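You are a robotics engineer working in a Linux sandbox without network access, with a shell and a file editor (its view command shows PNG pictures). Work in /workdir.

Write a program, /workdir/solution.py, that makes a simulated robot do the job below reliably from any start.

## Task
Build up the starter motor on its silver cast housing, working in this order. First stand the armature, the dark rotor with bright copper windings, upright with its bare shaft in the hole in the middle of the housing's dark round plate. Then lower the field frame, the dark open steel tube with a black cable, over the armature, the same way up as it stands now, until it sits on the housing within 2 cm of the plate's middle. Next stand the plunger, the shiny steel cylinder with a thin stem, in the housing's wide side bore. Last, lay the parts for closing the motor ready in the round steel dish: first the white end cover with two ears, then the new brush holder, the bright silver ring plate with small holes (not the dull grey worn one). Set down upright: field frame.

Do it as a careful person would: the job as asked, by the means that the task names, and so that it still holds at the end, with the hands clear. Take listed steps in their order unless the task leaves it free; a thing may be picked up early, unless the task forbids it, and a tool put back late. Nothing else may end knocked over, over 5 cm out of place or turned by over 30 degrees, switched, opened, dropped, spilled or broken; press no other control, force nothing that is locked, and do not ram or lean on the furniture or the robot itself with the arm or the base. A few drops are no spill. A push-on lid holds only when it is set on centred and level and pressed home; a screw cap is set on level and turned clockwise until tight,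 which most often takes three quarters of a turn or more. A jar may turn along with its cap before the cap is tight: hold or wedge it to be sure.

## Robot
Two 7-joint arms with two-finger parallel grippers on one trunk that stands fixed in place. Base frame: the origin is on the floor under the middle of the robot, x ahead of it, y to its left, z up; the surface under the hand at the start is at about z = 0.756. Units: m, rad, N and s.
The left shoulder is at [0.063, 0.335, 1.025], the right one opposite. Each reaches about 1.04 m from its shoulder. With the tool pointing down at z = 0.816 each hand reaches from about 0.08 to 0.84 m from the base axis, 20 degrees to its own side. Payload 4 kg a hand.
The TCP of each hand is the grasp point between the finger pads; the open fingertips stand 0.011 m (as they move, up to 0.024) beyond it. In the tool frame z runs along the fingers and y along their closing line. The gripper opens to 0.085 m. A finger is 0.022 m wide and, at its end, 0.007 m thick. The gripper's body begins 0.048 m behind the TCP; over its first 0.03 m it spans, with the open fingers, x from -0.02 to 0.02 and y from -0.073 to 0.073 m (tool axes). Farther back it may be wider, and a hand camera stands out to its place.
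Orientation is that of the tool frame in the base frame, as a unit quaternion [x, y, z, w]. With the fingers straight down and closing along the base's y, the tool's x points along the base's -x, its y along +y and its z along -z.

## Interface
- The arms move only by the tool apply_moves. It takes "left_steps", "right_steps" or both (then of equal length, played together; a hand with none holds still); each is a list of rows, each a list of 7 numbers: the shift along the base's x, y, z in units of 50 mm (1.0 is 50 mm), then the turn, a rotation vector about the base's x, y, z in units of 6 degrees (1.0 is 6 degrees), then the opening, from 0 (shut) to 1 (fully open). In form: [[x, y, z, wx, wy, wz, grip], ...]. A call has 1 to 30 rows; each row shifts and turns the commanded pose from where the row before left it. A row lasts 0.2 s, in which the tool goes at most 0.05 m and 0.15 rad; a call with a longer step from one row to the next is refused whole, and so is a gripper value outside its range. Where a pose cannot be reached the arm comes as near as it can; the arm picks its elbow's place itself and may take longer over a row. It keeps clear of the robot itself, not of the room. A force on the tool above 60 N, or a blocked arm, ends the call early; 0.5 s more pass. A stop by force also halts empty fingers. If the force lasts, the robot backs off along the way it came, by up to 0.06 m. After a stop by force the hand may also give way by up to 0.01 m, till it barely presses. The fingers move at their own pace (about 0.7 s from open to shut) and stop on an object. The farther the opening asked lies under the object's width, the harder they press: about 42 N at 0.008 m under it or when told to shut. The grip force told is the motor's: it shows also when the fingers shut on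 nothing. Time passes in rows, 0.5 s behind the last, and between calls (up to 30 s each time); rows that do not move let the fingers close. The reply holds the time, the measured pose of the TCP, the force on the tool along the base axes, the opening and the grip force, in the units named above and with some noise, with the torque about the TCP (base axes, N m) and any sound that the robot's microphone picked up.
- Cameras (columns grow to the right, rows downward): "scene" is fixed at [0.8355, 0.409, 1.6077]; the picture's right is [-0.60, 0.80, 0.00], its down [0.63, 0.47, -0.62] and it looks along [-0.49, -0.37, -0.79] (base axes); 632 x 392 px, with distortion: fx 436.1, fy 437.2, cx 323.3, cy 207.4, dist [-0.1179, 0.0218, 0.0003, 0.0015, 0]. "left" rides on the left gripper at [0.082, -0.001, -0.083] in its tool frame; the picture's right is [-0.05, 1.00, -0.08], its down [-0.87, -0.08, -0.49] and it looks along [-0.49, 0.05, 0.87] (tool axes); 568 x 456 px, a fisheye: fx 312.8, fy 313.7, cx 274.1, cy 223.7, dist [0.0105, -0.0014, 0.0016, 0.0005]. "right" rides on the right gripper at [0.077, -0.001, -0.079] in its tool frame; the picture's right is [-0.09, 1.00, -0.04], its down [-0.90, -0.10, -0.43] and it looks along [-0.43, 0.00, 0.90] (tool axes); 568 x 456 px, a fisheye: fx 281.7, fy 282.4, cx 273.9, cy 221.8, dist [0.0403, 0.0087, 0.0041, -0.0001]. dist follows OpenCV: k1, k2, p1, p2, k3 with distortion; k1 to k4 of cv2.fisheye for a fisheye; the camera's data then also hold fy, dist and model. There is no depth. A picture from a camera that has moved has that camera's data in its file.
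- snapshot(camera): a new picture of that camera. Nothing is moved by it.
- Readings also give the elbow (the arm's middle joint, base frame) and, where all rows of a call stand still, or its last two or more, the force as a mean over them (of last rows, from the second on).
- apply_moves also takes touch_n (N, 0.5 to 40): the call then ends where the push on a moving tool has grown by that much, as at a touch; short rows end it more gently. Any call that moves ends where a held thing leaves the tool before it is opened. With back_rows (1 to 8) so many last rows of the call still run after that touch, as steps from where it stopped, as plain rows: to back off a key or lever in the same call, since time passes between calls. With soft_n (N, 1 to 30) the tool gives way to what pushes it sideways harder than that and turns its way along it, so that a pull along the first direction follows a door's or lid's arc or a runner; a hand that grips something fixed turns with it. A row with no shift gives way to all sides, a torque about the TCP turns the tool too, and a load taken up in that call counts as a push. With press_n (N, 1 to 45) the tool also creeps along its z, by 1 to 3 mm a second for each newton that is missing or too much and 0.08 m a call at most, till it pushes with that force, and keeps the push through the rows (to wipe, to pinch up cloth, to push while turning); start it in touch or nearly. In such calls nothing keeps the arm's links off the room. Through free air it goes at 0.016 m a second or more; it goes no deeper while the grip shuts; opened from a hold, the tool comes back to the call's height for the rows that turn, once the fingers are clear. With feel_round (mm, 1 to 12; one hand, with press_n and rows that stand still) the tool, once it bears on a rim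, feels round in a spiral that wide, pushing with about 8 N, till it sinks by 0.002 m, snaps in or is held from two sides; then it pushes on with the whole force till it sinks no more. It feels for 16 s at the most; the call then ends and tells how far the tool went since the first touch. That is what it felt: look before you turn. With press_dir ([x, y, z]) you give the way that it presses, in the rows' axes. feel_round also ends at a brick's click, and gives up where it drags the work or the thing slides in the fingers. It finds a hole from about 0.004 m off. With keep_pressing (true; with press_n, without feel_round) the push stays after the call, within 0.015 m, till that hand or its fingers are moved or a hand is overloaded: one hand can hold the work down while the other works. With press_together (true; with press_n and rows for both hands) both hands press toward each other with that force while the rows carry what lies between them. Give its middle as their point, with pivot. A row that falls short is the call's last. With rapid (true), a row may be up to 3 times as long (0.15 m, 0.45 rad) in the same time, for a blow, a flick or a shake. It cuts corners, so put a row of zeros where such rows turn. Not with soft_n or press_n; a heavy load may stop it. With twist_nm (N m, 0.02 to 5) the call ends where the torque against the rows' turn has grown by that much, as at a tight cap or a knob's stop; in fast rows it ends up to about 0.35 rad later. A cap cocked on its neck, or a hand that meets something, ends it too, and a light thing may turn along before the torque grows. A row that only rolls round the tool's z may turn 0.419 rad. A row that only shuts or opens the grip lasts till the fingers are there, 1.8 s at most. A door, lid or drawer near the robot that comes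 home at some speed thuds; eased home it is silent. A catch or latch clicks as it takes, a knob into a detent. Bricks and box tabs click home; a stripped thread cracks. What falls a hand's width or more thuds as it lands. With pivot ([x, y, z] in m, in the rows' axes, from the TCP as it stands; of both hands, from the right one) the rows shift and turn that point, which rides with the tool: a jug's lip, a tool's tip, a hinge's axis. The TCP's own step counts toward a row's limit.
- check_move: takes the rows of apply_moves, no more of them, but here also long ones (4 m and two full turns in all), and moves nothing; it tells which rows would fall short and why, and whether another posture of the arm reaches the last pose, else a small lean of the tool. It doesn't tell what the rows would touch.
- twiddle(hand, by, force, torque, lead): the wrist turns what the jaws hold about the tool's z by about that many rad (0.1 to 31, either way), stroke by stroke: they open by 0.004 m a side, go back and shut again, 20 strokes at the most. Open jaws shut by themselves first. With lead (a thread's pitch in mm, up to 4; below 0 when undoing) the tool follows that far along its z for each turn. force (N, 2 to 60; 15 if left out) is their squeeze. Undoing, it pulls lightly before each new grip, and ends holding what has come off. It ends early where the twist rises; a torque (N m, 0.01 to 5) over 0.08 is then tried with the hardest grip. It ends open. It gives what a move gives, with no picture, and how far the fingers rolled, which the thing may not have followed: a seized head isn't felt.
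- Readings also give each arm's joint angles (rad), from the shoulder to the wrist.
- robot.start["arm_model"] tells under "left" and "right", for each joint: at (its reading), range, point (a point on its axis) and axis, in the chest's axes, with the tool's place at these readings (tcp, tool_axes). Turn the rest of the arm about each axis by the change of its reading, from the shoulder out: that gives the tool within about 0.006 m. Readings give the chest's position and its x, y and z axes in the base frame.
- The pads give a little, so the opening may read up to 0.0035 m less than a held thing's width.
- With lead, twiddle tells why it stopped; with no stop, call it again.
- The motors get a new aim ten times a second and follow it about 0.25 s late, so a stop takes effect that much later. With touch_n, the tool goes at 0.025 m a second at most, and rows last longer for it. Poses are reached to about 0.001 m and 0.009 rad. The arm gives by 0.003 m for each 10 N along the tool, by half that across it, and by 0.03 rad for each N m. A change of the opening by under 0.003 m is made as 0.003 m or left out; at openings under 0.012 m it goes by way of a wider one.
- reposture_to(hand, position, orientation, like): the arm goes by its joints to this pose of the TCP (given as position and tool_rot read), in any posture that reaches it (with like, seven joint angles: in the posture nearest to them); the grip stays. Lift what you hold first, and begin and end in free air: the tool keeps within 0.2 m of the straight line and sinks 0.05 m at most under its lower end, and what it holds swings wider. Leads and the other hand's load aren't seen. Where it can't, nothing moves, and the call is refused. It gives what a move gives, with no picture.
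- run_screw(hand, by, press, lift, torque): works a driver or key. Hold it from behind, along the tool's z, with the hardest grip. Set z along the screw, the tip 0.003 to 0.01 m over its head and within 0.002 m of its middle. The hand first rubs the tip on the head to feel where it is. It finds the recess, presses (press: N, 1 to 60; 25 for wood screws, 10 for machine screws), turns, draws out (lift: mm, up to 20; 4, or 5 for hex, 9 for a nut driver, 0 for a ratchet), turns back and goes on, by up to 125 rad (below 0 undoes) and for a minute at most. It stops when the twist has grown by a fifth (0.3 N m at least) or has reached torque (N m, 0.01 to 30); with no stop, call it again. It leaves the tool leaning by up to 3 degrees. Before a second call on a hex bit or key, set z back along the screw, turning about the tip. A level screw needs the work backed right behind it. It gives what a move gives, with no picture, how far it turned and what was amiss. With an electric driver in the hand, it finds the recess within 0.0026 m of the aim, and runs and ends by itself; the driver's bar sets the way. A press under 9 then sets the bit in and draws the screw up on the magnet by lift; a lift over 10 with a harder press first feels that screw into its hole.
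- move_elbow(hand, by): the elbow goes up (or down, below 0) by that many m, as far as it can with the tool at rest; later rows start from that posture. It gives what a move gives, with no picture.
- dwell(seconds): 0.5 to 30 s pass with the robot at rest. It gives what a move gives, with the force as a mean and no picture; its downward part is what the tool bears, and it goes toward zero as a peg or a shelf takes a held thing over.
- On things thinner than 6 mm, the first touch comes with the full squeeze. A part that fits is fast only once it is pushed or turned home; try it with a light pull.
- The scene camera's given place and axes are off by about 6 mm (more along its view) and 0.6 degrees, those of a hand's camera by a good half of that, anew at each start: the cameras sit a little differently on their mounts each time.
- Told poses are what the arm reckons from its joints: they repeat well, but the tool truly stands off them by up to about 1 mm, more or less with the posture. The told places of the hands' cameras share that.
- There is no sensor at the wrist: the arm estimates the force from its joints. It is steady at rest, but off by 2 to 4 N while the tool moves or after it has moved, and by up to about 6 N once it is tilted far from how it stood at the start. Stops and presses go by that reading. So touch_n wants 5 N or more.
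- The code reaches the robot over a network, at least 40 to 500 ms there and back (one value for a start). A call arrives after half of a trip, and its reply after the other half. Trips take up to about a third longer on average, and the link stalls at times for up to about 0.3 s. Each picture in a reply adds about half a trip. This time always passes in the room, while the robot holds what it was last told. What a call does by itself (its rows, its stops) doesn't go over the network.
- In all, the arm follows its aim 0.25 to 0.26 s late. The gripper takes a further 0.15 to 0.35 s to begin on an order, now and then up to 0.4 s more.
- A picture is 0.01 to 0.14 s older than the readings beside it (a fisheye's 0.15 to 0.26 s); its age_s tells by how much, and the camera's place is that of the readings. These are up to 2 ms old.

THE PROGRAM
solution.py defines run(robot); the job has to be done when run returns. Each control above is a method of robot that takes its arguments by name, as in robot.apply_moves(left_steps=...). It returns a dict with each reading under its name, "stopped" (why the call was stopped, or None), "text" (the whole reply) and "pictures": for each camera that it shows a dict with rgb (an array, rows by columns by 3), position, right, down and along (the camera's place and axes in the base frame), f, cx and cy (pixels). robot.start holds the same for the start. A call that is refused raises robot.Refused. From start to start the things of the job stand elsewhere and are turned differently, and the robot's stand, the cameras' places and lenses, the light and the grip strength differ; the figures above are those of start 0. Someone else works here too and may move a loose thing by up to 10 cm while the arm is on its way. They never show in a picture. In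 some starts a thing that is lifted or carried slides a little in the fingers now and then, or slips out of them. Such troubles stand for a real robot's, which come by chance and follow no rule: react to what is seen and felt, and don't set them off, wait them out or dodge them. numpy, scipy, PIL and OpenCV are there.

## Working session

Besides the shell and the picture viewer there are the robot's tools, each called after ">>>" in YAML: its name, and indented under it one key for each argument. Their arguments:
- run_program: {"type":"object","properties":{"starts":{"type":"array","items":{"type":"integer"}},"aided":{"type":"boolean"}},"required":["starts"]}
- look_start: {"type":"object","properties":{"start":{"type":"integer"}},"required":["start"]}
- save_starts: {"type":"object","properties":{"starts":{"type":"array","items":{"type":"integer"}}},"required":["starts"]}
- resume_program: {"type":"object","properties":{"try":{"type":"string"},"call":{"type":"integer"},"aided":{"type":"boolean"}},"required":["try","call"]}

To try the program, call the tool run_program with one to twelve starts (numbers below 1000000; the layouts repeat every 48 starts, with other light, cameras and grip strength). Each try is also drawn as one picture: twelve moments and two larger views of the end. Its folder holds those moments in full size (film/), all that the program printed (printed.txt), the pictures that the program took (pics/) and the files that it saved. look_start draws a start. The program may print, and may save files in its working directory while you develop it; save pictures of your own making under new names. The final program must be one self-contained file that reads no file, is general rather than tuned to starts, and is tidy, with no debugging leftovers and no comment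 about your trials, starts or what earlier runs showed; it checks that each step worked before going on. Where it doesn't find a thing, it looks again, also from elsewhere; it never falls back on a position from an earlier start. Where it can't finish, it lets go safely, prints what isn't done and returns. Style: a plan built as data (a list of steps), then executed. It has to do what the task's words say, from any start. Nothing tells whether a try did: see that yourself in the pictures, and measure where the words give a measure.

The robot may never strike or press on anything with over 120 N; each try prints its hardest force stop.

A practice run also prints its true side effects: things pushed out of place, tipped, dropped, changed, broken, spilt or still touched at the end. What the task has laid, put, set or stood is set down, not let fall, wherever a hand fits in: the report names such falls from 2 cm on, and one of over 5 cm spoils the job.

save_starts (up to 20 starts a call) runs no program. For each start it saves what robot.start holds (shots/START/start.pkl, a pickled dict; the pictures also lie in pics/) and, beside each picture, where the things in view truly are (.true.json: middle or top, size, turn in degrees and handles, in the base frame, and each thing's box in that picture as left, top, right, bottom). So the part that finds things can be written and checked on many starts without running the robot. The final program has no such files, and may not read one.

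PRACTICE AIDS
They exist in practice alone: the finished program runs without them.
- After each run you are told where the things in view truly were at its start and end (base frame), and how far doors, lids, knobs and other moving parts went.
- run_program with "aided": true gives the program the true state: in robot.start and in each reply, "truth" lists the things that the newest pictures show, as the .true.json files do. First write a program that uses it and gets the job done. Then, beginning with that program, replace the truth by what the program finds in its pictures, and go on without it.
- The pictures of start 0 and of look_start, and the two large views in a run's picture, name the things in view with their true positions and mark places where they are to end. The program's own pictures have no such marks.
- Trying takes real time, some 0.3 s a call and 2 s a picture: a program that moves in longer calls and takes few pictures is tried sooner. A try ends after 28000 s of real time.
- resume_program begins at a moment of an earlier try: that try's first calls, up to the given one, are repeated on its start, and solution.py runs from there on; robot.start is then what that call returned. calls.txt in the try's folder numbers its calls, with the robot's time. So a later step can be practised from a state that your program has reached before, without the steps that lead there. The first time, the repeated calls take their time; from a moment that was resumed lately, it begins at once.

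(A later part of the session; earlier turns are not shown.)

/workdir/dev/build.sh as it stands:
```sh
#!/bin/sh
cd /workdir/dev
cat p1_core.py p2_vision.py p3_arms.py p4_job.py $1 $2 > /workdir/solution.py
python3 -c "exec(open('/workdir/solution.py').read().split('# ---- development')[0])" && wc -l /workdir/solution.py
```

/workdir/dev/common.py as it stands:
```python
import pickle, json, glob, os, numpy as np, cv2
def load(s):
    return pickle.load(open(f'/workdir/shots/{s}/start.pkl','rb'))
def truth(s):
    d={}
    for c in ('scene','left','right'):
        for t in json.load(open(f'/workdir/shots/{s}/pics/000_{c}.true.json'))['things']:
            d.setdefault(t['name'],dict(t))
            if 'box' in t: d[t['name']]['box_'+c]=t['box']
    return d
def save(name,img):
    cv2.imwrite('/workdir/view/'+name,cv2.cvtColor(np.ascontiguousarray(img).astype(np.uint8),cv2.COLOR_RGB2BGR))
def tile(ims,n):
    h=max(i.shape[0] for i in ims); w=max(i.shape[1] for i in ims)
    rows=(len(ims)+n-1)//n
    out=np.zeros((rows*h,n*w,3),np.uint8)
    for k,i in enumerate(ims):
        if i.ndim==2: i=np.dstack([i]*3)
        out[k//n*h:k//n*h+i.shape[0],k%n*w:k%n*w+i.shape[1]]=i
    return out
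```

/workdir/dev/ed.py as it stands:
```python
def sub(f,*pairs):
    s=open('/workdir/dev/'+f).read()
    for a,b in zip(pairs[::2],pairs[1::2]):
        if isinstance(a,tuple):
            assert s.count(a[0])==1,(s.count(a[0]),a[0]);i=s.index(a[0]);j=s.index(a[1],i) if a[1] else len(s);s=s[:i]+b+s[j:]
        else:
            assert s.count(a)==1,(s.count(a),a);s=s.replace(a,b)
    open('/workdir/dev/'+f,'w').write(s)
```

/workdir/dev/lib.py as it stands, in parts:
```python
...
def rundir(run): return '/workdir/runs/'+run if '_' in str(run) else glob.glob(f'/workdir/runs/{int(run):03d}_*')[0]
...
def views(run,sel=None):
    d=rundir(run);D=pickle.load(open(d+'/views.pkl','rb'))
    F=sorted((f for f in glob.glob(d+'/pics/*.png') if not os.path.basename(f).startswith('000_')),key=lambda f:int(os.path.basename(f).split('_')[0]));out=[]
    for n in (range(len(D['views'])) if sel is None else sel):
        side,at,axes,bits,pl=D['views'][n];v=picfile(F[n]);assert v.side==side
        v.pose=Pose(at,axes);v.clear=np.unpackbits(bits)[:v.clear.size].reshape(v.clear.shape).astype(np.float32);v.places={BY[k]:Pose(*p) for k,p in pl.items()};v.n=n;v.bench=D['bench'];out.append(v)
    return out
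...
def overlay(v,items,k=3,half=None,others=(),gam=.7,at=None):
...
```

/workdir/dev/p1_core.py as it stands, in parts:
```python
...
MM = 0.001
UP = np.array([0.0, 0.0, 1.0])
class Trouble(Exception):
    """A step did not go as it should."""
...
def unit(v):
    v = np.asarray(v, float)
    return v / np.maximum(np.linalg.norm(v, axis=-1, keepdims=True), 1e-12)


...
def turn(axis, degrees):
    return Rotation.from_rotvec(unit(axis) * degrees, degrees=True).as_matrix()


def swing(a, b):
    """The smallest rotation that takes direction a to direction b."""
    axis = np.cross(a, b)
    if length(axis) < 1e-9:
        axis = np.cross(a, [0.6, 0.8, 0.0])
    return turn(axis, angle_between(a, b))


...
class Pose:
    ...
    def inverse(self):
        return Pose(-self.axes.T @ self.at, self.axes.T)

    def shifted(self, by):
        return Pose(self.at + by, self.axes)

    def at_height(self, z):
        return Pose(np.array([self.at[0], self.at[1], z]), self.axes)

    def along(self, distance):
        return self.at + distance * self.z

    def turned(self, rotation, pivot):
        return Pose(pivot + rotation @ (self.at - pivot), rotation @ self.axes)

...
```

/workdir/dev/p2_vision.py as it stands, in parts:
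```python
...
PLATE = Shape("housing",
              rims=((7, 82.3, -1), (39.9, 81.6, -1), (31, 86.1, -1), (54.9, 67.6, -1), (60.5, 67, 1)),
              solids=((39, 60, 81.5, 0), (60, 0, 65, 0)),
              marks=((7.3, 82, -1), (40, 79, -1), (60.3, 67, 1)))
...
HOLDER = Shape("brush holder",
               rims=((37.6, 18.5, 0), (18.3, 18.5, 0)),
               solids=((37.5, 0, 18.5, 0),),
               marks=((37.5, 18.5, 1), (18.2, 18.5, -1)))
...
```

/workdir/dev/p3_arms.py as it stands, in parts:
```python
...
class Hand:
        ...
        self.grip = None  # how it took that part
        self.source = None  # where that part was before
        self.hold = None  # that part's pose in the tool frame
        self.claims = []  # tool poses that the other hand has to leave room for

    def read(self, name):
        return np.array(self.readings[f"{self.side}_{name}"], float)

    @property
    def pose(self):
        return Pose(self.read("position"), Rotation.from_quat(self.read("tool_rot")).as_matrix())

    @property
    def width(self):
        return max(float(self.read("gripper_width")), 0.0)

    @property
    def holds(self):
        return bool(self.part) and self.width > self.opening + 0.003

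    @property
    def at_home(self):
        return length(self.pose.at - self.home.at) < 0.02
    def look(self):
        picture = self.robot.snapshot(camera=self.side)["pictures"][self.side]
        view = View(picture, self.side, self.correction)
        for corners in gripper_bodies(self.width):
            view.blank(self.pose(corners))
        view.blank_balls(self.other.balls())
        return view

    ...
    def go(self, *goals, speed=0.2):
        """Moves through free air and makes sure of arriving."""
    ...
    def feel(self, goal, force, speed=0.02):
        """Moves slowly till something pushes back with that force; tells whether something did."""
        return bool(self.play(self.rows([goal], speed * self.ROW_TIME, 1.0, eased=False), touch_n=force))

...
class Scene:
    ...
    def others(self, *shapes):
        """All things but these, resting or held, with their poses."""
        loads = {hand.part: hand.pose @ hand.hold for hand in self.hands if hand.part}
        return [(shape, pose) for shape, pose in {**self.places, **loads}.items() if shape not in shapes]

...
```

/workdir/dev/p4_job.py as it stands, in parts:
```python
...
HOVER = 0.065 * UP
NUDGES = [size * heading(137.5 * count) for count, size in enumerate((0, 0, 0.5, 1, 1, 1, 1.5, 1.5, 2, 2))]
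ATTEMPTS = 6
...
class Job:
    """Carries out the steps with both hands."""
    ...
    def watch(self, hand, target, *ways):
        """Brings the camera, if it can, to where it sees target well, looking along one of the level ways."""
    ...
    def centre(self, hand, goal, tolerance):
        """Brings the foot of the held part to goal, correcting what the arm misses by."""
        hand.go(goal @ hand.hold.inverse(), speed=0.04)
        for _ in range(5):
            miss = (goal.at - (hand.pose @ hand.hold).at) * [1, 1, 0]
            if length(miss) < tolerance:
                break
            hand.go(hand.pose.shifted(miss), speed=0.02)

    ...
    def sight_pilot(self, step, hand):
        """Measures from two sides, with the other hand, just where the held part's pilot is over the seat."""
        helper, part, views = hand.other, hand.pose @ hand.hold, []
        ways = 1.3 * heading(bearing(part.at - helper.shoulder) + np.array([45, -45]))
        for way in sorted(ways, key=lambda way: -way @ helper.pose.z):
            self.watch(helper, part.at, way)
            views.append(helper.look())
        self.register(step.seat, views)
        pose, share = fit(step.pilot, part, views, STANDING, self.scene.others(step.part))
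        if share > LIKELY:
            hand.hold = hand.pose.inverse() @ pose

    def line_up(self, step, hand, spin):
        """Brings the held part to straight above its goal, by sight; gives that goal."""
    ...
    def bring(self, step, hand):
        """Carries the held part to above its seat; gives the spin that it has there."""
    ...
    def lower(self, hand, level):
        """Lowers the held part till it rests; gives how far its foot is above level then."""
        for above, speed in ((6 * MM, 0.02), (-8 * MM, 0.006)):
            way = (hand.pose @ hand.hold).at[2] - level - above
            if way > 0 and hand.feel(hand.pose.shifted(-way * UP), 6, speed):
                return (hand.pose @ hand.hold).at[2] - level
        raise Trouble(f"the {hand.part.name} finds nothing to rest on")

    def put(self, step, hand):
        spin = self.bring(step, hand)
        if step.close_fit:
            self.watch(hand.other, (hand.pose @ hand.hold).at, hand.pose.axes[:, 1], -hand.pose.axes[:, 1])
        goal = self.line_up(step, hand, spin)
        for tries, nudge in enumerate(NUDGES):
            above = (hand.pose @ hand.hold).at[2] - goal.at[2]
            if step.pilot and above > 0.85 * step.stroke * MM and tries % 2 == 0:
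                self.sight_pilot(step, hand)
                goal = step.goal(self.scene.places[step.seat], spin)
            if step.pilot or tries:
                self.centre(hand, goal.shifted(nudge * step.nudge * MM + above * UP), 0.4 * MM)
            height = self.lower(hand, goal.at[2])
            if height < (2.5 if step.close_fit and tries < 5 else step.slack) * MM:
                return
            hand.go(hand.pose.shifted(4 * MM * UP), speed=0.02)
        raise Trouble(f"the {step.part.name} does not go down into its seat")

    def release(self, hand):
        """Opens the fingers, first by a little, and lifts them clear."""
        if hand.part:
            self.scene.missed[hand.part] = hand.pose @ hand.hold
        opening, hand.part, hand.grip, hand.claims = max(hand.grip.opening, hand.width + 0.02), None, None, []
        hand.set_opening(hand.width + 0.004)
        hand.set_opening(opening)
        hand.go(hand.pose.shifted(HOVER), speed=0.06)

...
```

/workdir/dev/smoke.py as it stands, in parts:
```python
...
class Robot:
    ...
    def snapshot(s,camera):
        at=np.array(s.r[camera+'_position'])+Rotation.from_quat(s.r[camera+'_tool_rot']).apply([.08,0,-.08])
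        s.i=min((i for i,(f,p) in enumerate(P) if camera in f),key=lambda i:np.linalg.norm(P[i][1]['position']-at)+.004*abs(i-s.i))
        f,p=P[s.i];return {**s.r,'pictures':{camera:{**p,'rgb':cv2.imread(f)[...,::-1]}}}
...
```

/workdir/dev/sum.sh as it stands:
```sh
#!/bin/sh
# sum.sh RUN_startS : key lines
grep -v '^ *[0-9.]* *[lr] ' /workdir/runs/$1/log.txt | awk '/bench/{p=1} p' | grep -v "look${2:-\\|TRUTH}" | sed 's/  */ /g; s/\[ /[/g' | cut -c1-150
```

>>> run_program:
  starts: [21,2]
  aided: true

```text
start 21: the program ran to its end; ended at 563 s after 550 calls; force stops 0; side effects: none; picture: runs/016_start21/film.png
truly, at the start (base frame, m): armature middle [0.41, -0.451, 0.867], turned -151.0 degrees; housing bearing bore top [0.6, -0.22, 0.801], turned -97.0 degrees; field frame middle [0.64, 0.092, 0.829], turned 174.0 degrees; field frame seat top [0.6, -0.22, 0.843], turned -97.0 degrees; solenoid plunger middle [0.457, -0.3, 0.772], turned -95.0 degrees; end cover middle [0.719, 0.187, 0.78], turned -98.0 degrees; screw dish top [0.577, 0.316, 0.775], turned -159.0 degrees; brush holder middle [0.539, 0.043, 0.771], turned 93.0 degrees; drive housing middle [0.587, -0.172, 0.804], turned -97.0 degrees; number one carbon brush middle [0.538, 0.064, 0.77], slid to -0.0 (shut 0.0, open 0.007); field lead middle [0.593, 0.137, 0.802]; number four carbon brush middle [0.56, 0.044, 0.77], slid to -0.0 (shut 0.0, open 0.007)
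truly, at the end (base frame, m): armature middle [0.6, -0.221, 0.907], turned -121.0 degrees; housing bearing bore top [0.6, -0.22, 0.801], turned -97.0 degrees; field frame middle [0.607, -0.216, 0.911], turned 30.0 degrees; field frame seat top [0.6, -0.22, 0.843], turned -97.0 degrees; solenoid plunger middle [0.569, -0.11, 0.83], turned -90.0 degrees; plunger bore top [0.569, -0.109, 0.779], turned -97.0 degrees; end cover middle [0.565, 0.334, 0.794], turned -137.0 degrees; screw dish top [0.576, 0.317, 0.775], turned -160.0 degrees; brush holder middle [0.539, 0.043, 0.771], turned 93.0 degrees; empty pail handle middle [0.536, 0.591, 0.907], turned to -0.0 degrees (shut 0.0, open 236.0); empty pail middle [0.6, 0.551, 0.878], turned 148.0 degrees
truly, parts that move: number one carbon brush slides from 0 (shut) to 7 (open) mm: -0 at the start, -0 to -0 on the way, -0 at the end; number four carbon brush slides from 0 (shut) to 7 (open) mm: -0 at the start, -0 to -0 on the way, -0 at the end; empty pail handle turns from 0 (shut) to 236 (open) degrees: -0 at the start, -0 to -0 on the way, -0 at the end; number three carbon brush slides from 0 (shut) to 7 (open) mm: -0 at the start, -0 to -0 on the way, -0 at the end; shift lever turns from 0 (shut) to 25 (open) degrees: -0 at the start, -0 to -0 on the way, -0 at the end; number two carbon brush slides from 0 (shut) to 7 (open) mm: -0 at the start, -0 to -0 on the way, -0 at the end
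stand the armature in the hole of the housing's plate: the armature does not go down into its seat
done: stand the armature in the hole of the housing's plate
lower the field frame over the armature: the housing is not where it was
lower the field frame over the armature: the housing is not where it was
lower the field frame over the armature: the housing is not where it was
done: lower the field frame over the armature
done: stand the plunger in the side bore
done: lay the end cover in the dish
lay the new brush holder in the dish: neither hand can take the brush holder where it is
lay the new brush holder in the dish: neither hand can take the brush holder where it is
lay the new brush holder in the dish: neither hand can take the brush holder where it is
lay the new brush holder in the dish: neither hand can take the brush holder where it is
lay the new brush holder in the dish: neither hand can take the brush holder where it is
lay the new brush holder in the dish: neither hand can take the brush holder where it is
giving up: it did not work in 6 attempts
not done: lay the new brush holder in the dish

start 2: the program ran to its end; ended at 556 s after 321 calls; force stops 0; side effects: none; picture: runs/016_start2/film.png
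truly, at the start (base frame, m): armature middle [0.491, -0.474, 0.861], turned 11.0 degrees; housing bearing bore top [0.601, -0.178, 0.795], turned -95.0 degrees; field frame middle [0.641, 0.096, 0.823], turned -95.0 degrees; field frame seat top [0.601, -0.178, 0.837], turned -95.0 degrees; solenoid plunger middle [0.46, -0.261, 0.767], turned -94.0 degrees; plunger bore top [0.568, -0.068, 0.773], turned -95.0 degrees; end cover middle [0.722, 0.231, 0.774], turned -100.0 degrees; screw dish top [0.528, 0.337, 0.769], turned -135.0 degrees; brush holder middle [0.503, 0.03, 0.765], turned -50.0 degrees; drive housing middle [0.588, -0.13, 0.798], turned -95.0 degrees; number three carbon brush middle [0.49, 0.046, 0.764], slid to -0.0 (shut 0.0, open 0.007); field lead middle [0.595, 0.05, 0.797]; number two carbon brush middle [0.519, 0.043, 0.764], slid to -0.0 (shut 0.0, open 0.007); steel parts dish middle [0.528, 0.337, 0.776], turned -135.0 degrees
truly, at the end (base frame, m): armature middle [0.601, -0.178, 0.901], turned 41.0 degrees; housing bearing bore top [0.601, -0.178, 0.795], turned -95.0 degrees; field frame middle [0.604, -0.185, 0.905], turned -62.0 degrees; field frame seat top [0.601, -0.178, 0.837], turned -95.0 degrees; solenoid plunger middle [0.568, -0.069, 0.824], turned -34.0 degrees; plunger bore top [0.568, -0.068, 0.773], turned -95.0 degrees; end cover middle [0.516, 0.355, 0.788], turned -136.0 degrees; screw dish top [0.527, 0.338, 0.769], turned -135.0 degrees; brush holder middle [0.541, 0.313, 0.795], turned -100.0 degrees; empty pail middle [0.599, 0.6, 0.878], turned 67.0 degrees; empty pail handle middle [0.629, 0.674, 0.909], turned to -0.0 degrees (shut 0.0, open 236.0); number three carbon brush middle [0.544, 0.332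, 0.804], slid to -0.0 (shut 0.0, open 0.007); number four carbon brush middle [0.522, 0.313, 0.804], slid to -0.0 (shut 0.0, open 0.007); field lead middle [0.593, -0.249, 0.878]; steel parts dish middle [0.527, 0.338, 0.776], turned -135.0 degrees; number two carbon brush middle [0.56, 0.315, 0.786], slid to -0.0 (shut 0.0, open 0.007)
truly, parts that move: number three carbon brush slides from 0 (shut) to 7 (open) mm: -0 at the start, -0 to -0 on the way, -0 at the end; number two carbon brush slides from 0 (shut) to 7 (open) mm: -0 at the start, -0 to -0 on the way, -0 at the end; number one carbon brush slides from 0 (shut) to 7 (open) mm: -0 at the start, -0 to -0 on the way, -0 at the end; shift lever turns from 0 (shut) to 25 (open) degrees: -0 at the start, -0 to -0 on the way, -0 at the end; number four carbon brush slides from 0 (shut) to 7 (open) mm: -0 at the start, -0 to -0 on the way, -0 at the end; empty pail handle turns from 0 (shut) to 236 (open) degrees: -0 at the start, -0 to -0 on the way, -0 at the end
stand the armature in the hole of the housing's plate: the armature does not go down into its seat
done: stand the armature in the hole of the housing's plate
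done: lower the field frame over the armature
done: stand the plunger in the side bore
done: lay the end cover in the dish
done: lay the new brush holder in the dish
```

```bash
cd /workdir/dev && cat > pecks.sh <<'E'
#!/bin/sh
awk '/STEP 0/{p=1} /STEP 1/{p=0} p' /workdir/runs/$1/log.txt | grep 'pilot\|touch\|hold \|TRUTH arm\|TROUBLE' | sed 's/  */ /g; s/\[ /[/g; s/ [lr] [0-9]* T .* F/ F/; s/ w[0-9].*foot//' | cut -c1-130
E
chmod +x pecks.sh; ./pecks.sh 016_start21;  ./pecks.sh 016_start2
```

```text
 78.9 TRUTH armature [0.41, -0.451, 0.867] -151.0 0 [0.761, 0.972]
 103.0 hold [-0.2 0.4 196.7] z[-0. -0.2 -57.3] x-15 -> [-0. 0.1 196.9] z[-0.2 -0.1 -57.3] x-15 [0.76, 0.58, 0.52, 0.5, 0.5, 0.48]
 103.0 TRUTH armature [0.599, -0.22, 0.967] -136.0 0 [0.861, 1.073]
 116.6 pilot [-0.5 0.2 0. ] [0.71] seat [599.6 -220.5 760.6]
 121.9 F [-0.3 0.7 -7.5] [600.3 -219.9 842.5] z[0.1 -0. 57.3] x15 touch
 129.8 F [0.4 1.1 -8.7] [600.4 -219.9 842.4] z[-0.2 -0.2 57.3] x15 touch
 137.8 pilot [-0.4 -0.1 -0.4] [0.75] seat [599.3 -220.3 760.6]
 141.8 F [1.7 3.8 -10. ] [599. -220.8 841.9] z[-0.1 -0.2 57.3] x15 touch
 146.0 F [-1.8 2.1 -9.9] [601.3 -219.4 841.9] z[-0.2 -0. 57.3] x15 touch
 154.0 pilot [-0.1 -0.2 -0.1] [0.69] seat [599.4 -220.2 760.6]
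 162.9 F [0. 1.3 -9.2] [599.5 -220. 841.8] z[-0.1 -0. 57.3] x15 touch
 167.0 F [0.5 1.1 -9.4] [600.8 -220.6 841.7] z[-0.1 -0. 57.3] x15 touch
 175.0 pilot [0. 0.4 -0.3] [0.75] seat [599.6 -220.6 760.6]
 181.5 F [0.5 0.1 -9.3] [600.5 -219.5 841.4] z[0.2 0.2 57.3] x15 touch
 192.1 F [-0.1 0.9 -9. ] [599.7 -221.1 841.3] z[-0.3 -0.3 57.3] x15 touch
 200.0 pilot [-0.4 -0.6 -0.1] [0.7] seat [599.6 -220.5 760.6]
 205.7 F [-1. 0.8 -8.8] [601.3 -219.7 841.4] z[0.2 0.1 57.3] x15 touch
 211.1 F [-0.7 0. -8.2] [599.1 -219.9 841.1] z[0.2 0.1 57.3] x15 touch
 212.8 TROUBLE the armature does not go down into its seat []
 229.5 hold [-1.5 0.5 197.8] z[-0.2 -0.1 -57.3] x-15 -> [-2.1 0.1 196.5] z[0.4 0. -57.3] x-15 [0.74, 0.63, 0.58, 0.51, 0.49, 0.46]
 229.5 TRUTH armature [0.6, -0.22, 0.968] -121.0 0 [0.862, 1.074]
 246.0 pilot [-0.1 0.2 0.1] [0.8] seat [599.4 -220.5 760.6]
 254.1 F [0.9 -0.2 -10.1] [599.9 -220.8 800.9] z[-0.2 -0. 57.3] x30 touch
 260.0 TRUTH armature [0.6, -0.221, 0.907] -121.0 0 [0.801, 1.012]
 79.7 TRUTH armature [0.491, -0.474, 0.861] 11.0 0 [0.755, 0.966]
 103.8 hold [0.2 -0.5 196.7] z[0. 0.2 -57.3] x-15 -> [1.7 -0.5 197.3] z[-0.1 0.3 -57.3] x-15 [0.7, 0.62, 0.57, 0.5, 0.48, 0.46]
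 103.8 TRUTH armature [0.602, -0.178, 0.961] 56.0 1 [0.855, 1.067]
 118.7 pilot [-0.7 0.7 -0.1] [0.75] seat [601.6 -177. 756.5]
 123.0 F [1.6 -0.1 -8. ] [602.9 -176.8 838. ] z[-0.5 0. 57.3] x45 touch
 128.4 F [1.8 -0.1 -6.9] [602.2 -177.4 838. ] z[-0.4 0.1 57.3] x45 touch
 136.4 pilot [-0.3 1.3 -0.1] [0.77] seat [600.5 -175.8 756.5]
 144.1 F [1. -0.6 -8.3] [601.8 -175.7 838. ] z[-0.4 0. 57.3] x45 touch
 150.7 F [2.1 0.4 -7.3] [601.6 -174.9 837.9] z[-0. 0.1 57.3] x45 touch
 158.7 pilot [0.3 -0.4 0. ] [0.78] seat [600.5 -175.8 756.5]
 162.8 F [1.8 -0.7 -7.3] [601.1 -175.1 837.9] z[-0.2 -0. 57.3] x45 touch
 168.2 F [2. 0. -8.] [601.5 -175.4 837.9] z[-0.1 -0.1 57.3] x45 touch
 176.1 pilot [-0.6 0.2 -0. ] [0.65] seat [600.2 -176.2 756.5]
 179.0 F [1.1 -1.4 -8.4] [600.6 -173.7 837.9] z[0. -0.1 57.3] x45 touch
 185.2 F [1. -0.1 -7.3] [600.5 -176.5 837.9] z[0.2 -0.4 57.3] x45 touch
 193.1 pilot [-0.6 -0.1 0. ] [0.81] seat [600.1 -175.9 756.5]
 199.7 F [1. -0.9 -6.7] [602.1 -175.3 837.7] z[-0.3 -0.1 57.3] x45 touch
 205.2 F [2.5 -0.4 -7.2] [599.8 -175.6 837.9] z[0.1 0.1 57.3] x45 touch
 206.8 TROUBLE the armature does not go down into its seat []
 220.6 hold [0.8 -3.1 197.5] z[0. 0.3 -57.3] x-15 -> [0.8 -2.2 197.8] z[-0.6 0.5 -57.3] x-15 [0.72, 0.57, 0.49, 0.48, 0.43, 0.42]
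 220.6 TRUTH armature [0.601, -0.18, 0.962] 41.0 1 [0.856, 1.067]
 232.7 pilot [1.7 -0.9 0. ] [0.87] seat [600.9 -176.4 756.5]
 236.9 F [1.3 -0.1 -7.8] [601.7 -176.6 837.2] z[0. 0.3 57.3] x30 touch
 242.5 F [2.1 -0.7 -7.1] [600.7 -176.5 837.4] z[0.2 -0.3 57.3] x30 touch
 250.6 pilot [-1.3 0.4 0.1] [0.7] seat [599.8 -176.6 756.5]
 259.5 F [0.7 -0.3 -7.2] [600.1 -176.4 837.3] z[-0.3 0.1 57.3] x30 touch
 272.5 F [0.2 -0.2 -7.4] [600.4 -175.4 795.7] z[-0.2 0. 57.3] x30 touch
 279.3 TRUTH armature [0.601, -0.178, 0.901] 41.0 0 [0.795, 1.006]
```

```bash
cd /workdir/dev && awk '$2>=114 && $2<=122' ../runs/016_start21/calls.txt | cut -c1-50; awk '$1>=116 && $1<=122' ../runs/016_start21/log.txt | sed 's/  */ /g; s/\[ /[/g' | cut -c1-170; cat > x_feel.py <<'E'

def run(robot):
    import pickle
    robot.start['arm_model'] = pickle.load(open('/workdir/shots/21/start.pkl','rb'))['arm_model']
    robot.start['pictures'] = {s: robot.snapshot(camera=s)['pictures'][s] for s in ('left','right')}
    job = Job(robot); h = job.hands[1]; h.opening = 0.0166
    np.set_printoptions(precision=1, suppress=True, linewidth=200)
    h.hold = Pose(np.array([-.4,-.2,196.9])*MM, swing(UP, [-.2,-.1,-57.3]))
    hole = np.array([599.6,-220.5,842.5])*MM
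    def show(tag):
        f = h.pose @ h.hold
        print(tag, (f.at-hole)*1000, h.read('wrist_force'), end='; ')
    axes = swing((h.pose @ h.hold).z, UP) @ (h.pose @ h.hold).axes
    d = unit(h.pose.axes[:, 1] * [1, 1, 0]); e = np.cross(UP, d)
    for off in ((0,0),(1.5,0),(0,1.5),(-1.5,0),(0,-1.5),(1.5,1.5),(-1.5,-1.5),(0,2.5),(-1.5,1.5),(1.5,-1.5)):
        at = hole + (off[0] * d + off[1] * e) * MM
        lean = turn(e, 7)
        job.centre(h, Pose(at + (5 * UP - 3 * d) * MM, lean @ axes), .7*MM); print(off, end=' ')
        h.feel(h.pose.shifted(-.009*UP), 6, .006); show('touch')
        h.go(h.pose.shifted((7 * d - 0.5 * UP) * MM), speed=0.006); show('slid')
        z = (h.pose @ h.hold).at[2] - 1 * MM
        h.go(Pose(at, axes).at_height(z) @ h.hold.inverse(), speed=0.03); show('straight')
        h.feel(h.pose.shifted(-.012*UP), 6, .01); show('down'); print()
        h.go(h.pose.shifted((.848-(h.pose@h.hold).at[2])*UP), speed=.03)
    h.other.look(); print([t for t in h.readings['truth'] if t['name'] == 'armature'], (h.pose @ h.hold).along(.1055)*1000)
E
./build.sh x_feel.py
```

```text
56 116.6 s apply_moves
57 116.7 s snapshot
58 118.1 s apply_moves
59 119.3 s apply_moves
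60 120.5 s apply_moves
61 121.9 s apply_moves
 116.6 l 17 [483.8 -166.2 941.9] z[46.4 -27.1 -19.8] x-32 F [2.8 1. 1.1] w85.2 e17/54 
 116.6 look 18 left
 116.6 confirm housing [0.75] [-0.1 0.4 -0. ]
 116.6 TRUTH field frame seat [0.6, -0.22, 0.843] -97.0
 116.6 pilot [-0.5 0.2 0. ] [0.71] seat [599.6 -220.5 760.6]
 118.1 r 3 [600.4 -220.8 1045.4] z[-0.2 0. -57.3] x-0 F [0.2 1.1 -12.5] w31.6 e3/61 foot [599.1 -220.8 848.5] z[0.1 0.1 57.3] x15 
 119.3 r 3 [601.3 -221. 1045.1] z[-0.2 0. -57.3] x-0 F [-0.3 0.5 -12.8] w31.6 e3/61 foot [600. -221. 848.2] z[0.1 0.1 57.3] x15 
 120.5 r 3 [601.1 -220.2 1045.6] z[-0.2 0. -57.3] x-0 F [-0.2 0.3 -12.8] w31.6 e3/61 foot [599.8 -220.2 848.7] z[0.1 0.1 57.3] x15 
 121.9 r 11 T [601.6 -220.3 1039.4] z[-0.2 0.1 -57.3] x-0 F [-0.3 0.7 -7.5] w31.6 e3/61 foot [600.3 -219.9 842.5] z[0.1 -0. 57.3] x15 touch
1274 /workdir/solution.py
```

>>> resume_program:
  try: "016_start21"
  call: 60
  aided: true

```text
start 21: the program ran to its end; ended at 265 s after 76 calls; force stops 0; side effects: armature is still touched; picture: runs/017_start21/film.png
truly, at the start (base frame, m): armature middle [0.41, -0.451, 0.867], turned -151.0 degrees; housing bearing bore top [0.6, -0.22, 0.801], turned -97.0 degrees; field frame middle [0.64, 0.092, 0.829], turned 174.0 degrees; field frame seat top [0.6, -0.22, 0.843], turned -97.0 degrees; solenoid plunger middle [0.457, -0.3, 0.772], turned -95.0 degrees; end cover middle [0.719, 0.187, 0.78], turned -98.0 degrees; screw dish top [0.577, 0.316, 0.775], turned -159.0 degrees; brush holder middle [0.539, 0.043, 0.771], turned 93.0 degrees; drive housing middle [0.587, -0.172, 0.804], turned -97.0 degrees; number one carbon brush middle [0.538, 0.064, 0.77], slid to -0.0 (shut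 0.0, open 0.007); field lead middle [0.593, 0.137, 0.802]; number four carbon brush middle [0.56, 0.044, 0.77], slid to -0.0 (shut 0.0, open 0.007)
truly, at the end (base frame, m): armature middle [0.599, -0.225, 0.947], turned -135.0 degrees; housing bearing bore top [0.6, -0.222, 0.801], turned -97.0 degrees; field frame middle [0.64, 0.092, 0.829], turned 174.0 degrees; field frame seat top [0.6, -0.222, 0.843], turned -97.0 degrees; solenoid plunger middle [0.457, -0.3, 0.772], turned -95.0 degrees; plunger bore top [0.57, -0.111, 0.779], turned -97.0 degrees; end cover middle [0.719, 0.187, 0.78], turned -98.0 degrees; screw dish top [0.577, 0.316, 0.775], turned -159.0 degrees; brush holder middle [0.539, 0.043, 0.771], turned 93.0 degrees; drive housing middle [0.588, -0.173, 0.804], turned -97.0 degrees; shift lever middle [0.572, -0.121, 0.796], turned to -0.0 degrees (shut 0.0, open 25.0); number two carbon brush middle [0.518, 0.042, 0.77], slid to -0.0 (shut 0.0, open 0.007); number one carbon brush middle [0.538, 0.064, 0.77], slid to -0.0 (shut 0.0, open 0.007); field lead middle [0.593, 0.137, 0.802]; six by eighty-five millimetre hex bolt middle [0.778, -0.41, 0.765], turned 70.0 degrees; foil seal middle [0.773, -0.544, 0.83], its own corners [[0.766, -0.507, 0.829], [0.744, -0.569, 0.83], [0.78, -0.582, 0.83], [0.802, -0.52, 0.83]], 100% lying open
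truly, parts that move: number one carbon brush slides from 0 (shut) to 7 (open) mm: -0 at the start, -0 to -0 on the way, -0 at the end; number four carbon brush slides from 0 (shut) to 7 (open) mm: -0 at the start, -0 to -0 on the way, -0 at the end; empty pail handle turns from 0 (shut) to 236 (open) degrees: -0 at the start, -0 to -0 on the way, -0 at the end; shift lever turns from 0 (shut) to 25 (open) degrees: -0 at the start, -0 to -0 on the way, -0 at the end; number two carbon brush slides from 0 (shut) to 7 (open) mm: -0 at the start, -0 to -0 on the way, -0 at the end
(0, 0) touch [ 0.   3.9 -0. ] [ -0.4   0.2 -10. ]; slid [-0.2 -0.5 -0.4] [ -1.8   2.9 -12.3]; straight [-1.1 -1.3 -1.1] [ -0.9   1.3 -13.5]; down [ -0.2  -1.9 -12.7] [ -1.7   0.3 -11.8]; 
(1.5, 0) touch [-0.4  2.  -0.1] [-1.4  0.1 -9.1]; slid [-0.3 -2.8 -0.5] [ -1.8   3.2 -12.5]; straight [-0.1 -3.  -1.9] [ -1.2   1.7 -14.1]; down [  0.1  -3.2 -13. ] [ -1.3   1.2 -12.7]; 
(0, 1.5) touch [2.3 3.1 0.1] [-0.9  1.7 -9. ]; slid [ 0.8 -3.3 -0.2] [ -0.2   3.2 -13.9]; straight [ 3.1 -2.1 -1.6] [ -1.4  -0.1 -12.5]; down [  3.2  -1.3 -13.1] [  0.8   0.5 -11.7]; 
(-1.5, 0) touch [0.4 4.5 0.5] [ -2.    1.1 -10.2]; slid [ 0.2 -0.6  0.7] [  1.3   2.8 -10.7]; straight [-0.7  0.5  0.1] [ -0.8  -1.6 -10.6]; down [-0.3  0.3  0.1] [ 0.1  0.1 -9.8]; 
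(0, -1.5) touch [-1.5  3.2  0.7] [-1.2  0.4 -9.6]; slid [-1.4 -1.9  1. ] [  1.5   1.4 -10.5]; straight [-1.1 -2.2  0.3] [  0.1  -1.1 -10.2]; down [-0.7 -1.8  0.3] [-1.  -1.  -8.4]; 
(1.5, 1.5) touch [2.7 1.5 0.1] [ -0.4  -0.3 -10. ]; slid [ 2.2 -2.  -0.7] [ -1.5   3.7 -13.3]; straight [ 1.5 -2.7 -1.3] [ -1.4   0.8 -14.7]; down [  1.4  -2.9 -13.7] [ -1.    0.5 -11.7]; 
(-1.5, -1.5) touch [-1.4  4.3  0.6] [ 1.2  0.8 -7.8]; slid [-1.6 -0.2  0.6] [ -0.2   3.5 -11.4]; straight [-2.2 -1.   0.1] [-0.7 -2.3 -9.4]; down [-1.8 -0.8  0.1] [ 0.7 -1.  -9. ]; 
(0, 2.5) touch [ 2.9  3.5 -4.2] [  0.7  -3.5 -10.3]; slid [ 2.1  2.2 -3.2] [ -0.5   3.  -12.1]; straight [ 1.9 -0.  -5.1] [ -0.1  -0.2 -12.2]; down [  2.8  -0.8 -17.4] [ -0.9   1.  -12.8]; 
(-1.5, 1.5) touch [ 2.2  5.2 -3.8] [ -0.1  -3.4 -12.2]; slid [ 2.1  4.9 -4.7] [ -1.5   1.9 -14.1]; straight [ 2.1  1.9 -5.2] [  0.    0.6 -15. ]; down [  1.3   1.3 -17.8] [  2.    2.1 -11.1]; 
(1.5, -1.5) touch [-0.8  1.3 -4. ] [  1.5  -2.3 -11.8]; slid [-1.1  0.8 -3.4] [  2.1   4.8 -11.6]; straight [-2.5 -2.7 -4.9] [ -1.6   1.6 -14.6]; down [ -2.2  -3.3 -17.4] [ -0.1   1.1 -11. ]; 
[{'name': 'armature', 'centre': [0.599, -0.224, 0.947], 'size': [0.058, 0.058, 0.211], 'yaw': -135.0, 'tilt': 1, 'foot_top_z': [0.841, 1.053]}] [ 598.7 -225.9  954.2]
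```

```bash
cd /workdir/dev && cat > e.py <<'E'
from ed import sub
sub('p4_job.py',
('    def put(self','    def release('),'''    def lean_in(self, step, hand, spin):
        """Finds the hole with the pilot: leant, so that its low edge dips in and the hole's wall centres it."""
        self.sight_pilot(step, hand)
        over = step.goal(self.scene.places[step.seat], spin).shifted(step.stroke * MM * UP)
        way = unit(hand.pose.axes[:, 1] * [1, 1, 0])
        self.centre(hand, over.turned(turn(np.cross(UP, way), 11), over.at).shifted(-2 * MM * way), 0.5 * MM)
        if hand.feel(hand.pose.shifted(-10 * MM * UP), 6, speed=0.006):
            hand.go(hand.pose.shifted(6 * MM * way), speed=0.006)
        hand.go(over.at_height(hand.load.at[2] - MM) @ hand.hold.inverse(), speed=0.03)

    def put(self, step, hand):
        spin = self.bring(step, hand)
        if step.close_fit:
            self.watch(hand.other, hand.load.at, hand.pose.axes[:, 1], -hand.pose.axes[:, 1])
        goal = self.line_up(step, hand, spin)
        for tries, nudge in enumerate(NUDGES):
            if step.pilot and hand.load.at[2] > goal.at[2] + 0.75 * step.stroke * MM:
                self.lean_in(step, hand, spin)
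            height = self.lower(hand, goal.at[2])
            if height < (2.5 if step.close_fit and tries < 4 else step.slack) * MM:
                return
            hand.go(hand.pose.shifted(5 * MM * UP), speed=0.02)
            goal = step.goal(self.scene.places[step.seat], spin)
            self.centre(hand, goal.shifted(step.nudge * MM * nudge + (height + 5 * MM) * UP), 0.5 * MM)
        raise Trouble(f"the {step.part.name} does not go down into its seat")

''',
'enumerate((0, 0, 0.5, 1, 1, 1, 1.5, 1.5, 2, 2))]','enumerate((1, 1, 1, 1.5, 1.5, 2, 2, 2))]')
s=open('p4_job.py').read().replace('(hand.pose @ hand.hold)','hand.load').replace('hand.pose @ hand.hold\n','hand.load\n').replace('hand.pose @ hand.hold,','hand.load,');open('p4_job.py','w').write(s)
sub('p3_arms.py','''    @property
    def at_home''','''    @property
    def load(self):
        """The pose of the part that it holds."""
        return self.pose @ self.hold

    @property
    def at_home''','{hand.part: hand.pose @ hand.hold for','{hand.part: hand.load for')
E
python3 e.py; grep -n "hand.pose @ hand.hold" p*.py | cut -c1-100; ./sum.sh 016_start21 | awk '/STEP 1/{p=1} p' | head -50
```

```text
 260.0 STEP 1 field frame call 163
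 269.5 GRIP field frame right 105 -48 [647.5 87.8 868.2] z[3.7 42.4 -38.3] x85 0.6s
 278.9 confirm field frame [0.61] [0.1 -0.3 0. ]
 303.5 NOREACH left [583.2 67.5 1303.1] z[-0. -53.8 -19.6] x-90 [65.9 82.1 10.8 50.3]
 303.5 TROUBLE the housing is not where it was [0.41]
 303.5 SEARCH housing
 303.5 NOREACH left [584.2 70. 1079.8] z[-0. -53.8 -19.6] x-90 [21.9 71.6 30.7 53. ]
 308.9 NOREACH left [584.2 70. 1079.8] z[-0. -53.8 -19.6] x-90 [21.9 71.6 30.7 53. ]
 311.1 NOREACH left [584.2 70. 1079.8] z[-0. -53.8 -19.6] x-90 [21.9 71.6 30.7 53. ]
 313.3 settle housing [600. -219.9 760.6] z[-0. 0. 57.3] x0 [0.76, 0.28, 0.24, 0.19] 0.1s
 313.3 SEARCH side bore
 313.3 NOREACH left [553.6 101.5 1145.8] z[-0. -46.9 -32.9] x-90 [34.3 73.4 29. 47.1]
 313.3 NOROUTE left [343.4 38.3 1101.1] z[17. -9.8 -53.8] x150
 316.9 NOREACH left [553.6 101.5 1145.8] z[-0. -46.9 -32.9] x-90 [34.3 73.4 29. 47.1]
 316.9 NOREACH left [553.6 181.1 1079.8] z[-0. -53.8 -19.6] x-90 [16.8 79.8 38. 49.8]
 320.0 NOREACH left [553.6 101.5 1145.8] z[-0. -46.9 -32.9] x-90 [34.3 73.4 29. 47.1]
 320.0 NOREACH left [553.6 181.1 1079.8] z[-0. -53.8 -19.6] x-90 [16.8 79.8 38. 49.8]
 322.4 settle side bore [569.8 -109.4 760.6] z[-0. 0. 57.3] x0 [0.71] 0.0s
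 328.6 NOREACH left [584.5 70.3 1303.6] z[-0. -53.8 -19.6] x-90 [66.5 82.4 10.7 50.5]
 328.6 TROUBLE the housing is not where it was [0.41]
 328.6 SEARCH housing
 328.6 NOREACH left [584.8 70.6 1079.8] z[-0. -53.8 -19.6] x-90 [22.2 71.6 30.7 53. ]
 334.1 NOREACH left [584.8 70.6 1079.8] z[-0. -53.8 -19.6] x-90 [22.2 71.6 30.7 53. ]
 336.3 NOREACH left [584.8 70.6 1079.8] z[-0. -53.8 -19.6] x-90 [22.2 71.6 30.7 53. ]
 338.4 settle housing [600.1 -219.9 760.6] z[-0. 0. 57.3] x-0 [0.76, 0.25, 0.23, 0.18] 0.1s
 338.4 SEARCH side bore
 338.4 NOREACH left [554.5 101.5 1145.8] z[-0. -46.9 -32.9] x-90 [34.7 73.4 29. 47.2]
 338.4 NOROUTE left [344.3 38.4 1101.1] z[17. -9.8 -53.8] x150
 342.1 NOREACH left [554.5 101.5 1145.8] z[-0. -46.9 -32.9] x-90 [34.7 73.4 29. 47.2]
 342.1 NOREACH left [554.5 181.1 1079.8] z[-0. -53.8 -19.6] x-90 [17.2 79.8 37.9 49.9]
 345.2 NOREACH left [554.5 101.5 1145.8] z[-0. -46.9 -32.9] x-90 [34.7 73.4 29. 47.2]
 345.2 NOREACH left [554.5 181.1 1079.8] z[-0. -53.8 -19.6] x-90 [17.2 79.8 37.9 49.9]
 347.6 settle side bore [569.6 -109.8 760.6] z[-0. 0. 57.3] x0 [0.75] 0.0s
 353.8 NOREACH left [585.2 70.2 1303.4] z[-0. -53.8 -19.6] x-90 [66.7 82.4 10.7 50.6]
 353.8 TROUBLE the housing is not where it was [0.41]
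 353.8 SEARCH housing
 353.8 NOREACH left [584.8 70.6 1079.8] z[-0. -53.8 -19.6] x-90 [22.2 71.6 30.7 53. ]
 359.2 NOREACH left [584.8 70.6 1079.8] z[-0. -53.8 -19.6] x-90 [22.2 71.6 30.7 53. ]
 361.4 NOREACH left [584.8 70.6 1079.8] z[-0. -53.8 -19.6] x-90 [22.2 71.6 30.7 53. ]
 363.6 settle housing [600.1 -220. 760.6] z[0. 0. 57.3] x0 [0.76, 0.27, 0.19, 0.18] 0.1s
 363.6 SEARCH side bore
 363.6 NOREACH left [554.4 101.2 1145.8] z[-0. -46.9 -32.9] x-90 [34.6 73.4 29. 47.2]
 363.6 NOROUTE left [344.2 38. 1101.1] z[17. -9.8 -53.8] x150
 367.2 NOREACH left [554.4 101.2 1145.8] z[-0. -46.9 -32.9] x-90 [34.6 73.4 29. 47.2]
 367.2 NOREACH left [554.4 180.8 1079.8] z[-0. -53.8 -19.6] x-90 [17.1 79.8 37.9 49.9]
 370.3 NOREACH left [554.4 101.2 1145.8] z[-0. -46.9 -32.9] x-90 [34.6 73.4 29. 47.2]
 370.3 NOREACH left [554.4 180.8 1079.8] z[-0. -53.8 -19.6] x-90 [17.1 79.8 37.9 49.9]
 372.7 settle side bore [569.9 -109.9 760.6] z[0. 0. 57.3] x0 [0.73] 0.0s
 378.9 NOREACH left [585.4 70.1 1303.9] z[-0. -53.8 -19.6] x-90 [66.9 82.4 10.6 50.6]
 378.9 confirm housing [0.48] [-0.2 0.5 -0. ]
```

```bash
cd /workdir/dev && ./sum.sh 016_start21 | awk '$1>378' | grep -v NOREACH | head -50; awk '$1>=269 && $1<=304' ../runs/016_start21/log.txt | sed 's/  */ /g; s/\[ /[/g' | cut -c1-150 | grep -v NOREACH; cat > t15.py <<'E'
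from lib import *
import re
run='016_start21'
L=[l.split() for l in open(rundir(run)+'/log.txt') if ' look ' in l]
n=[int(l[2]) for l in L if 303<float(l[0])<304][:2]+[int(L[-1][2])]
ims=[overlay(v,[(PLATE,v.places[PLATE]),(HOLDER,v.places[HOLDER])],k=1,others=[(s,p) for s,p in v.places.items() if s not in (PLATE,HOLDER)]) for v in views(run,n)]
ims.append(cv2.imread(sorted(glob.glob(rundir(run)+'/film/*'))[-1])[...,::-1])
save('a.png',tile(ims,2))
E
python3 t15.py
```

```text
 378.9 confirm housing [0.48] [-0.2 0.5 -0. ]
 378.9 hold [-78.6 0.2 76.2] z[42.5 0.1 -38.4] x-72 -> [-78.3 -0.1 90.1] z[37.7 0.1 -43.2] x-70 [0.54, 0.52, 0.51, 0.5, 0.5, 0.5]
 385.2 confirm housing [0.5] [0. -0.7 0. ]
 385.2 hold [-78.3 -0.1 90.1] z[37.7 0.1 -43.2] x-70 -> [-61.6 -0.2 102.9] z[28.9 0.1 -49.5] x-68 [0.81, 0.79, 0.77, 0.62, 0.61, 0.55]
 393.9 confirm housing [0.61] [-0.2 0.3 -0. ]
 393.9 hold [-61.6 -0.2 102.9] z[28.9 0.1 -49.5] x-68 -> [-62.1 -0.1 103.3] z[28.9 0.1 -49.5] x-68 [0.79, 0.76, 0.62, 0.6, 0.59, 0.59]
 420.3 settle field frame [598.3 -221.9 844.1] z[1. 0.7 57.3] x15 [0.89, 0.56, 0.55, 0.53, 0.48, 0.45] 0.2s
 420.3 ERROR field frame 0.29
 420.3 STEP 2 plunger call 308
 424.8 GRIP plunger left 69 55 [426.6 -297.7 788.7] z[32.8 -2.5 -46.9] x-4 0.4s
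 432.6 confirm plunger [0.81] [-0.4 -0.3 -0. ]
 460.9 confirm side bore [0.76] [-0.1 0.1 0. ]
 460.9 hold [56.3 -0.6 60.4] z[-47. -0.2 -32.8] x-180 -> [56.5 -0.1 60.6] z[-46.6 -0.2 -33.4] x-180 [0.67, 0.62, 0.62, 0.6, 0.59, 0.55]
 475.8 settle plunger [569.8 -107.5 780.1] z[0.4 -2.3 57.3] x-90 [0.76, 0.73, 0.62, 0.62, 0.6, 0.59] 0.3s
 475.8 ERROR plunger 0.39
 475.8 STEP 3 end cover call 343
 485.5 GRIP end cover left 31 0 [718.5 186.9 808.1] z[0. -0. -57.3] x-6 0.2s
 491.1 confirm end cover [0.87] [0.5 -0.7 -0. ]
 508.6 confirm dish [0.79] [-0.3 -0.6 -0. ]
 508.6 hold [0.2 -0.1 48. ] z[-0.1 0.3 -57.3] x-90 -> [-0.1 0.2 48.4] z[-1.2 0.3 -57.3] x-90 [0.76, 0.75, 0.54, 0.54, 0.53, 0.41]
 523.2 settle end cover [564.9 333.9 773.9] z[0.4 0.3 57.3] x45 [0.86, 0.86, 0.85, 0.85, 0.85, 0.85] 1.1s
 523.2 ERROR end cover 0.14
 523.2 STEP 4 brush holder call 368
 528.2 TROUBLE neither hand can take the brush holder where it is []
 528.2 TROUBLE neither hand can take the brush holder where it is []
 528.2 TROUBLE neither hand can take the brush holder where it is []
 528.2 TROUBLE neither hand can take the brush holder where it is []
 528.2 TROUBLE neither hand can take the brush holder where it is []
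 528.2 TROUBLE neither hand can take the brush holder where it is []
 528.2 TROUBLE it did not work in 6 attempts []
 528.2 END
 269.5 l 22 [394.3 534.7 1134.4] z[-0.2 -0.1 -57.3] x0 F [-0.3 -0.6 -0.5] w85.2 e28/56 
 269.5 GRIP field frame right 105 -48 [647.5 87.8 868.2] z[3.7 42.4 -38.3] x85 0.6s
 276.2 r 23 [647.2 87.6 932.9] z[3.9 42.3 -38.4] x85 F [-0.4 1. -1.1] w85.2 e11/51 
 278.9 look 33 right
 278.9 confirm field frame [0.61] [0.1 -0.3 0. ]
 278.9 TRUTH field frame [0.64, 0.092, 0.829] 174.0 0 [0.761, 0.896]
 280.7 r 5 [648.1 87.6 916.2] z[3.9 42.3 -38.4] x85 F [-0.8 1. -2. ] w85.2 e21/42 
 283.7 r 12 T [648. 87.7 868. ] z[3.6 42.6 -38.2] x85 F [-1. 2. 0.1] w85.2 e22/39 
 284.9 r 3 [647.9 87.7 869.3] z[3.8 42.3 -38.5] x85 F [-0.3 1.9 -2.9] w85.2 e22/39 
 286.4 r 4 [647.9 87.7 869.2] z[3.7 42.3 -38.4] x85 F [-0.3 1.8 -3. ] w85.2 e22/39 
 288.2 r 4 [647.2 86.6 870. ] z[3.6 42.3 -38.4] x85 F [-0.1 -0.2 -2.3] w78.9 e22/39 
 291.6 r 10 [647.6 87.3 899.2] z[3.5 42.2 -38.6] x85 F [-2.2 0.3 -20. ] w78.9 e21/41 foot [647.8 90.7 789.8] z[0.3 0.2 57.3] x150 
 303.5 r 48 [596.6 -219.2 1143.3] z[27.4 -32.6 -38.3] x-49 F [2. 1.1 -17.9] w77.5 e4/65 foot [598.5 -223. 1033.9] z[0.2 0.4 57.3] x15 
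 303.5 look 34 right
 303.5 look 35 left
 303.5 TROUBLE the housing is not where it was [0.41]
 303.5 SEARCH housing
```

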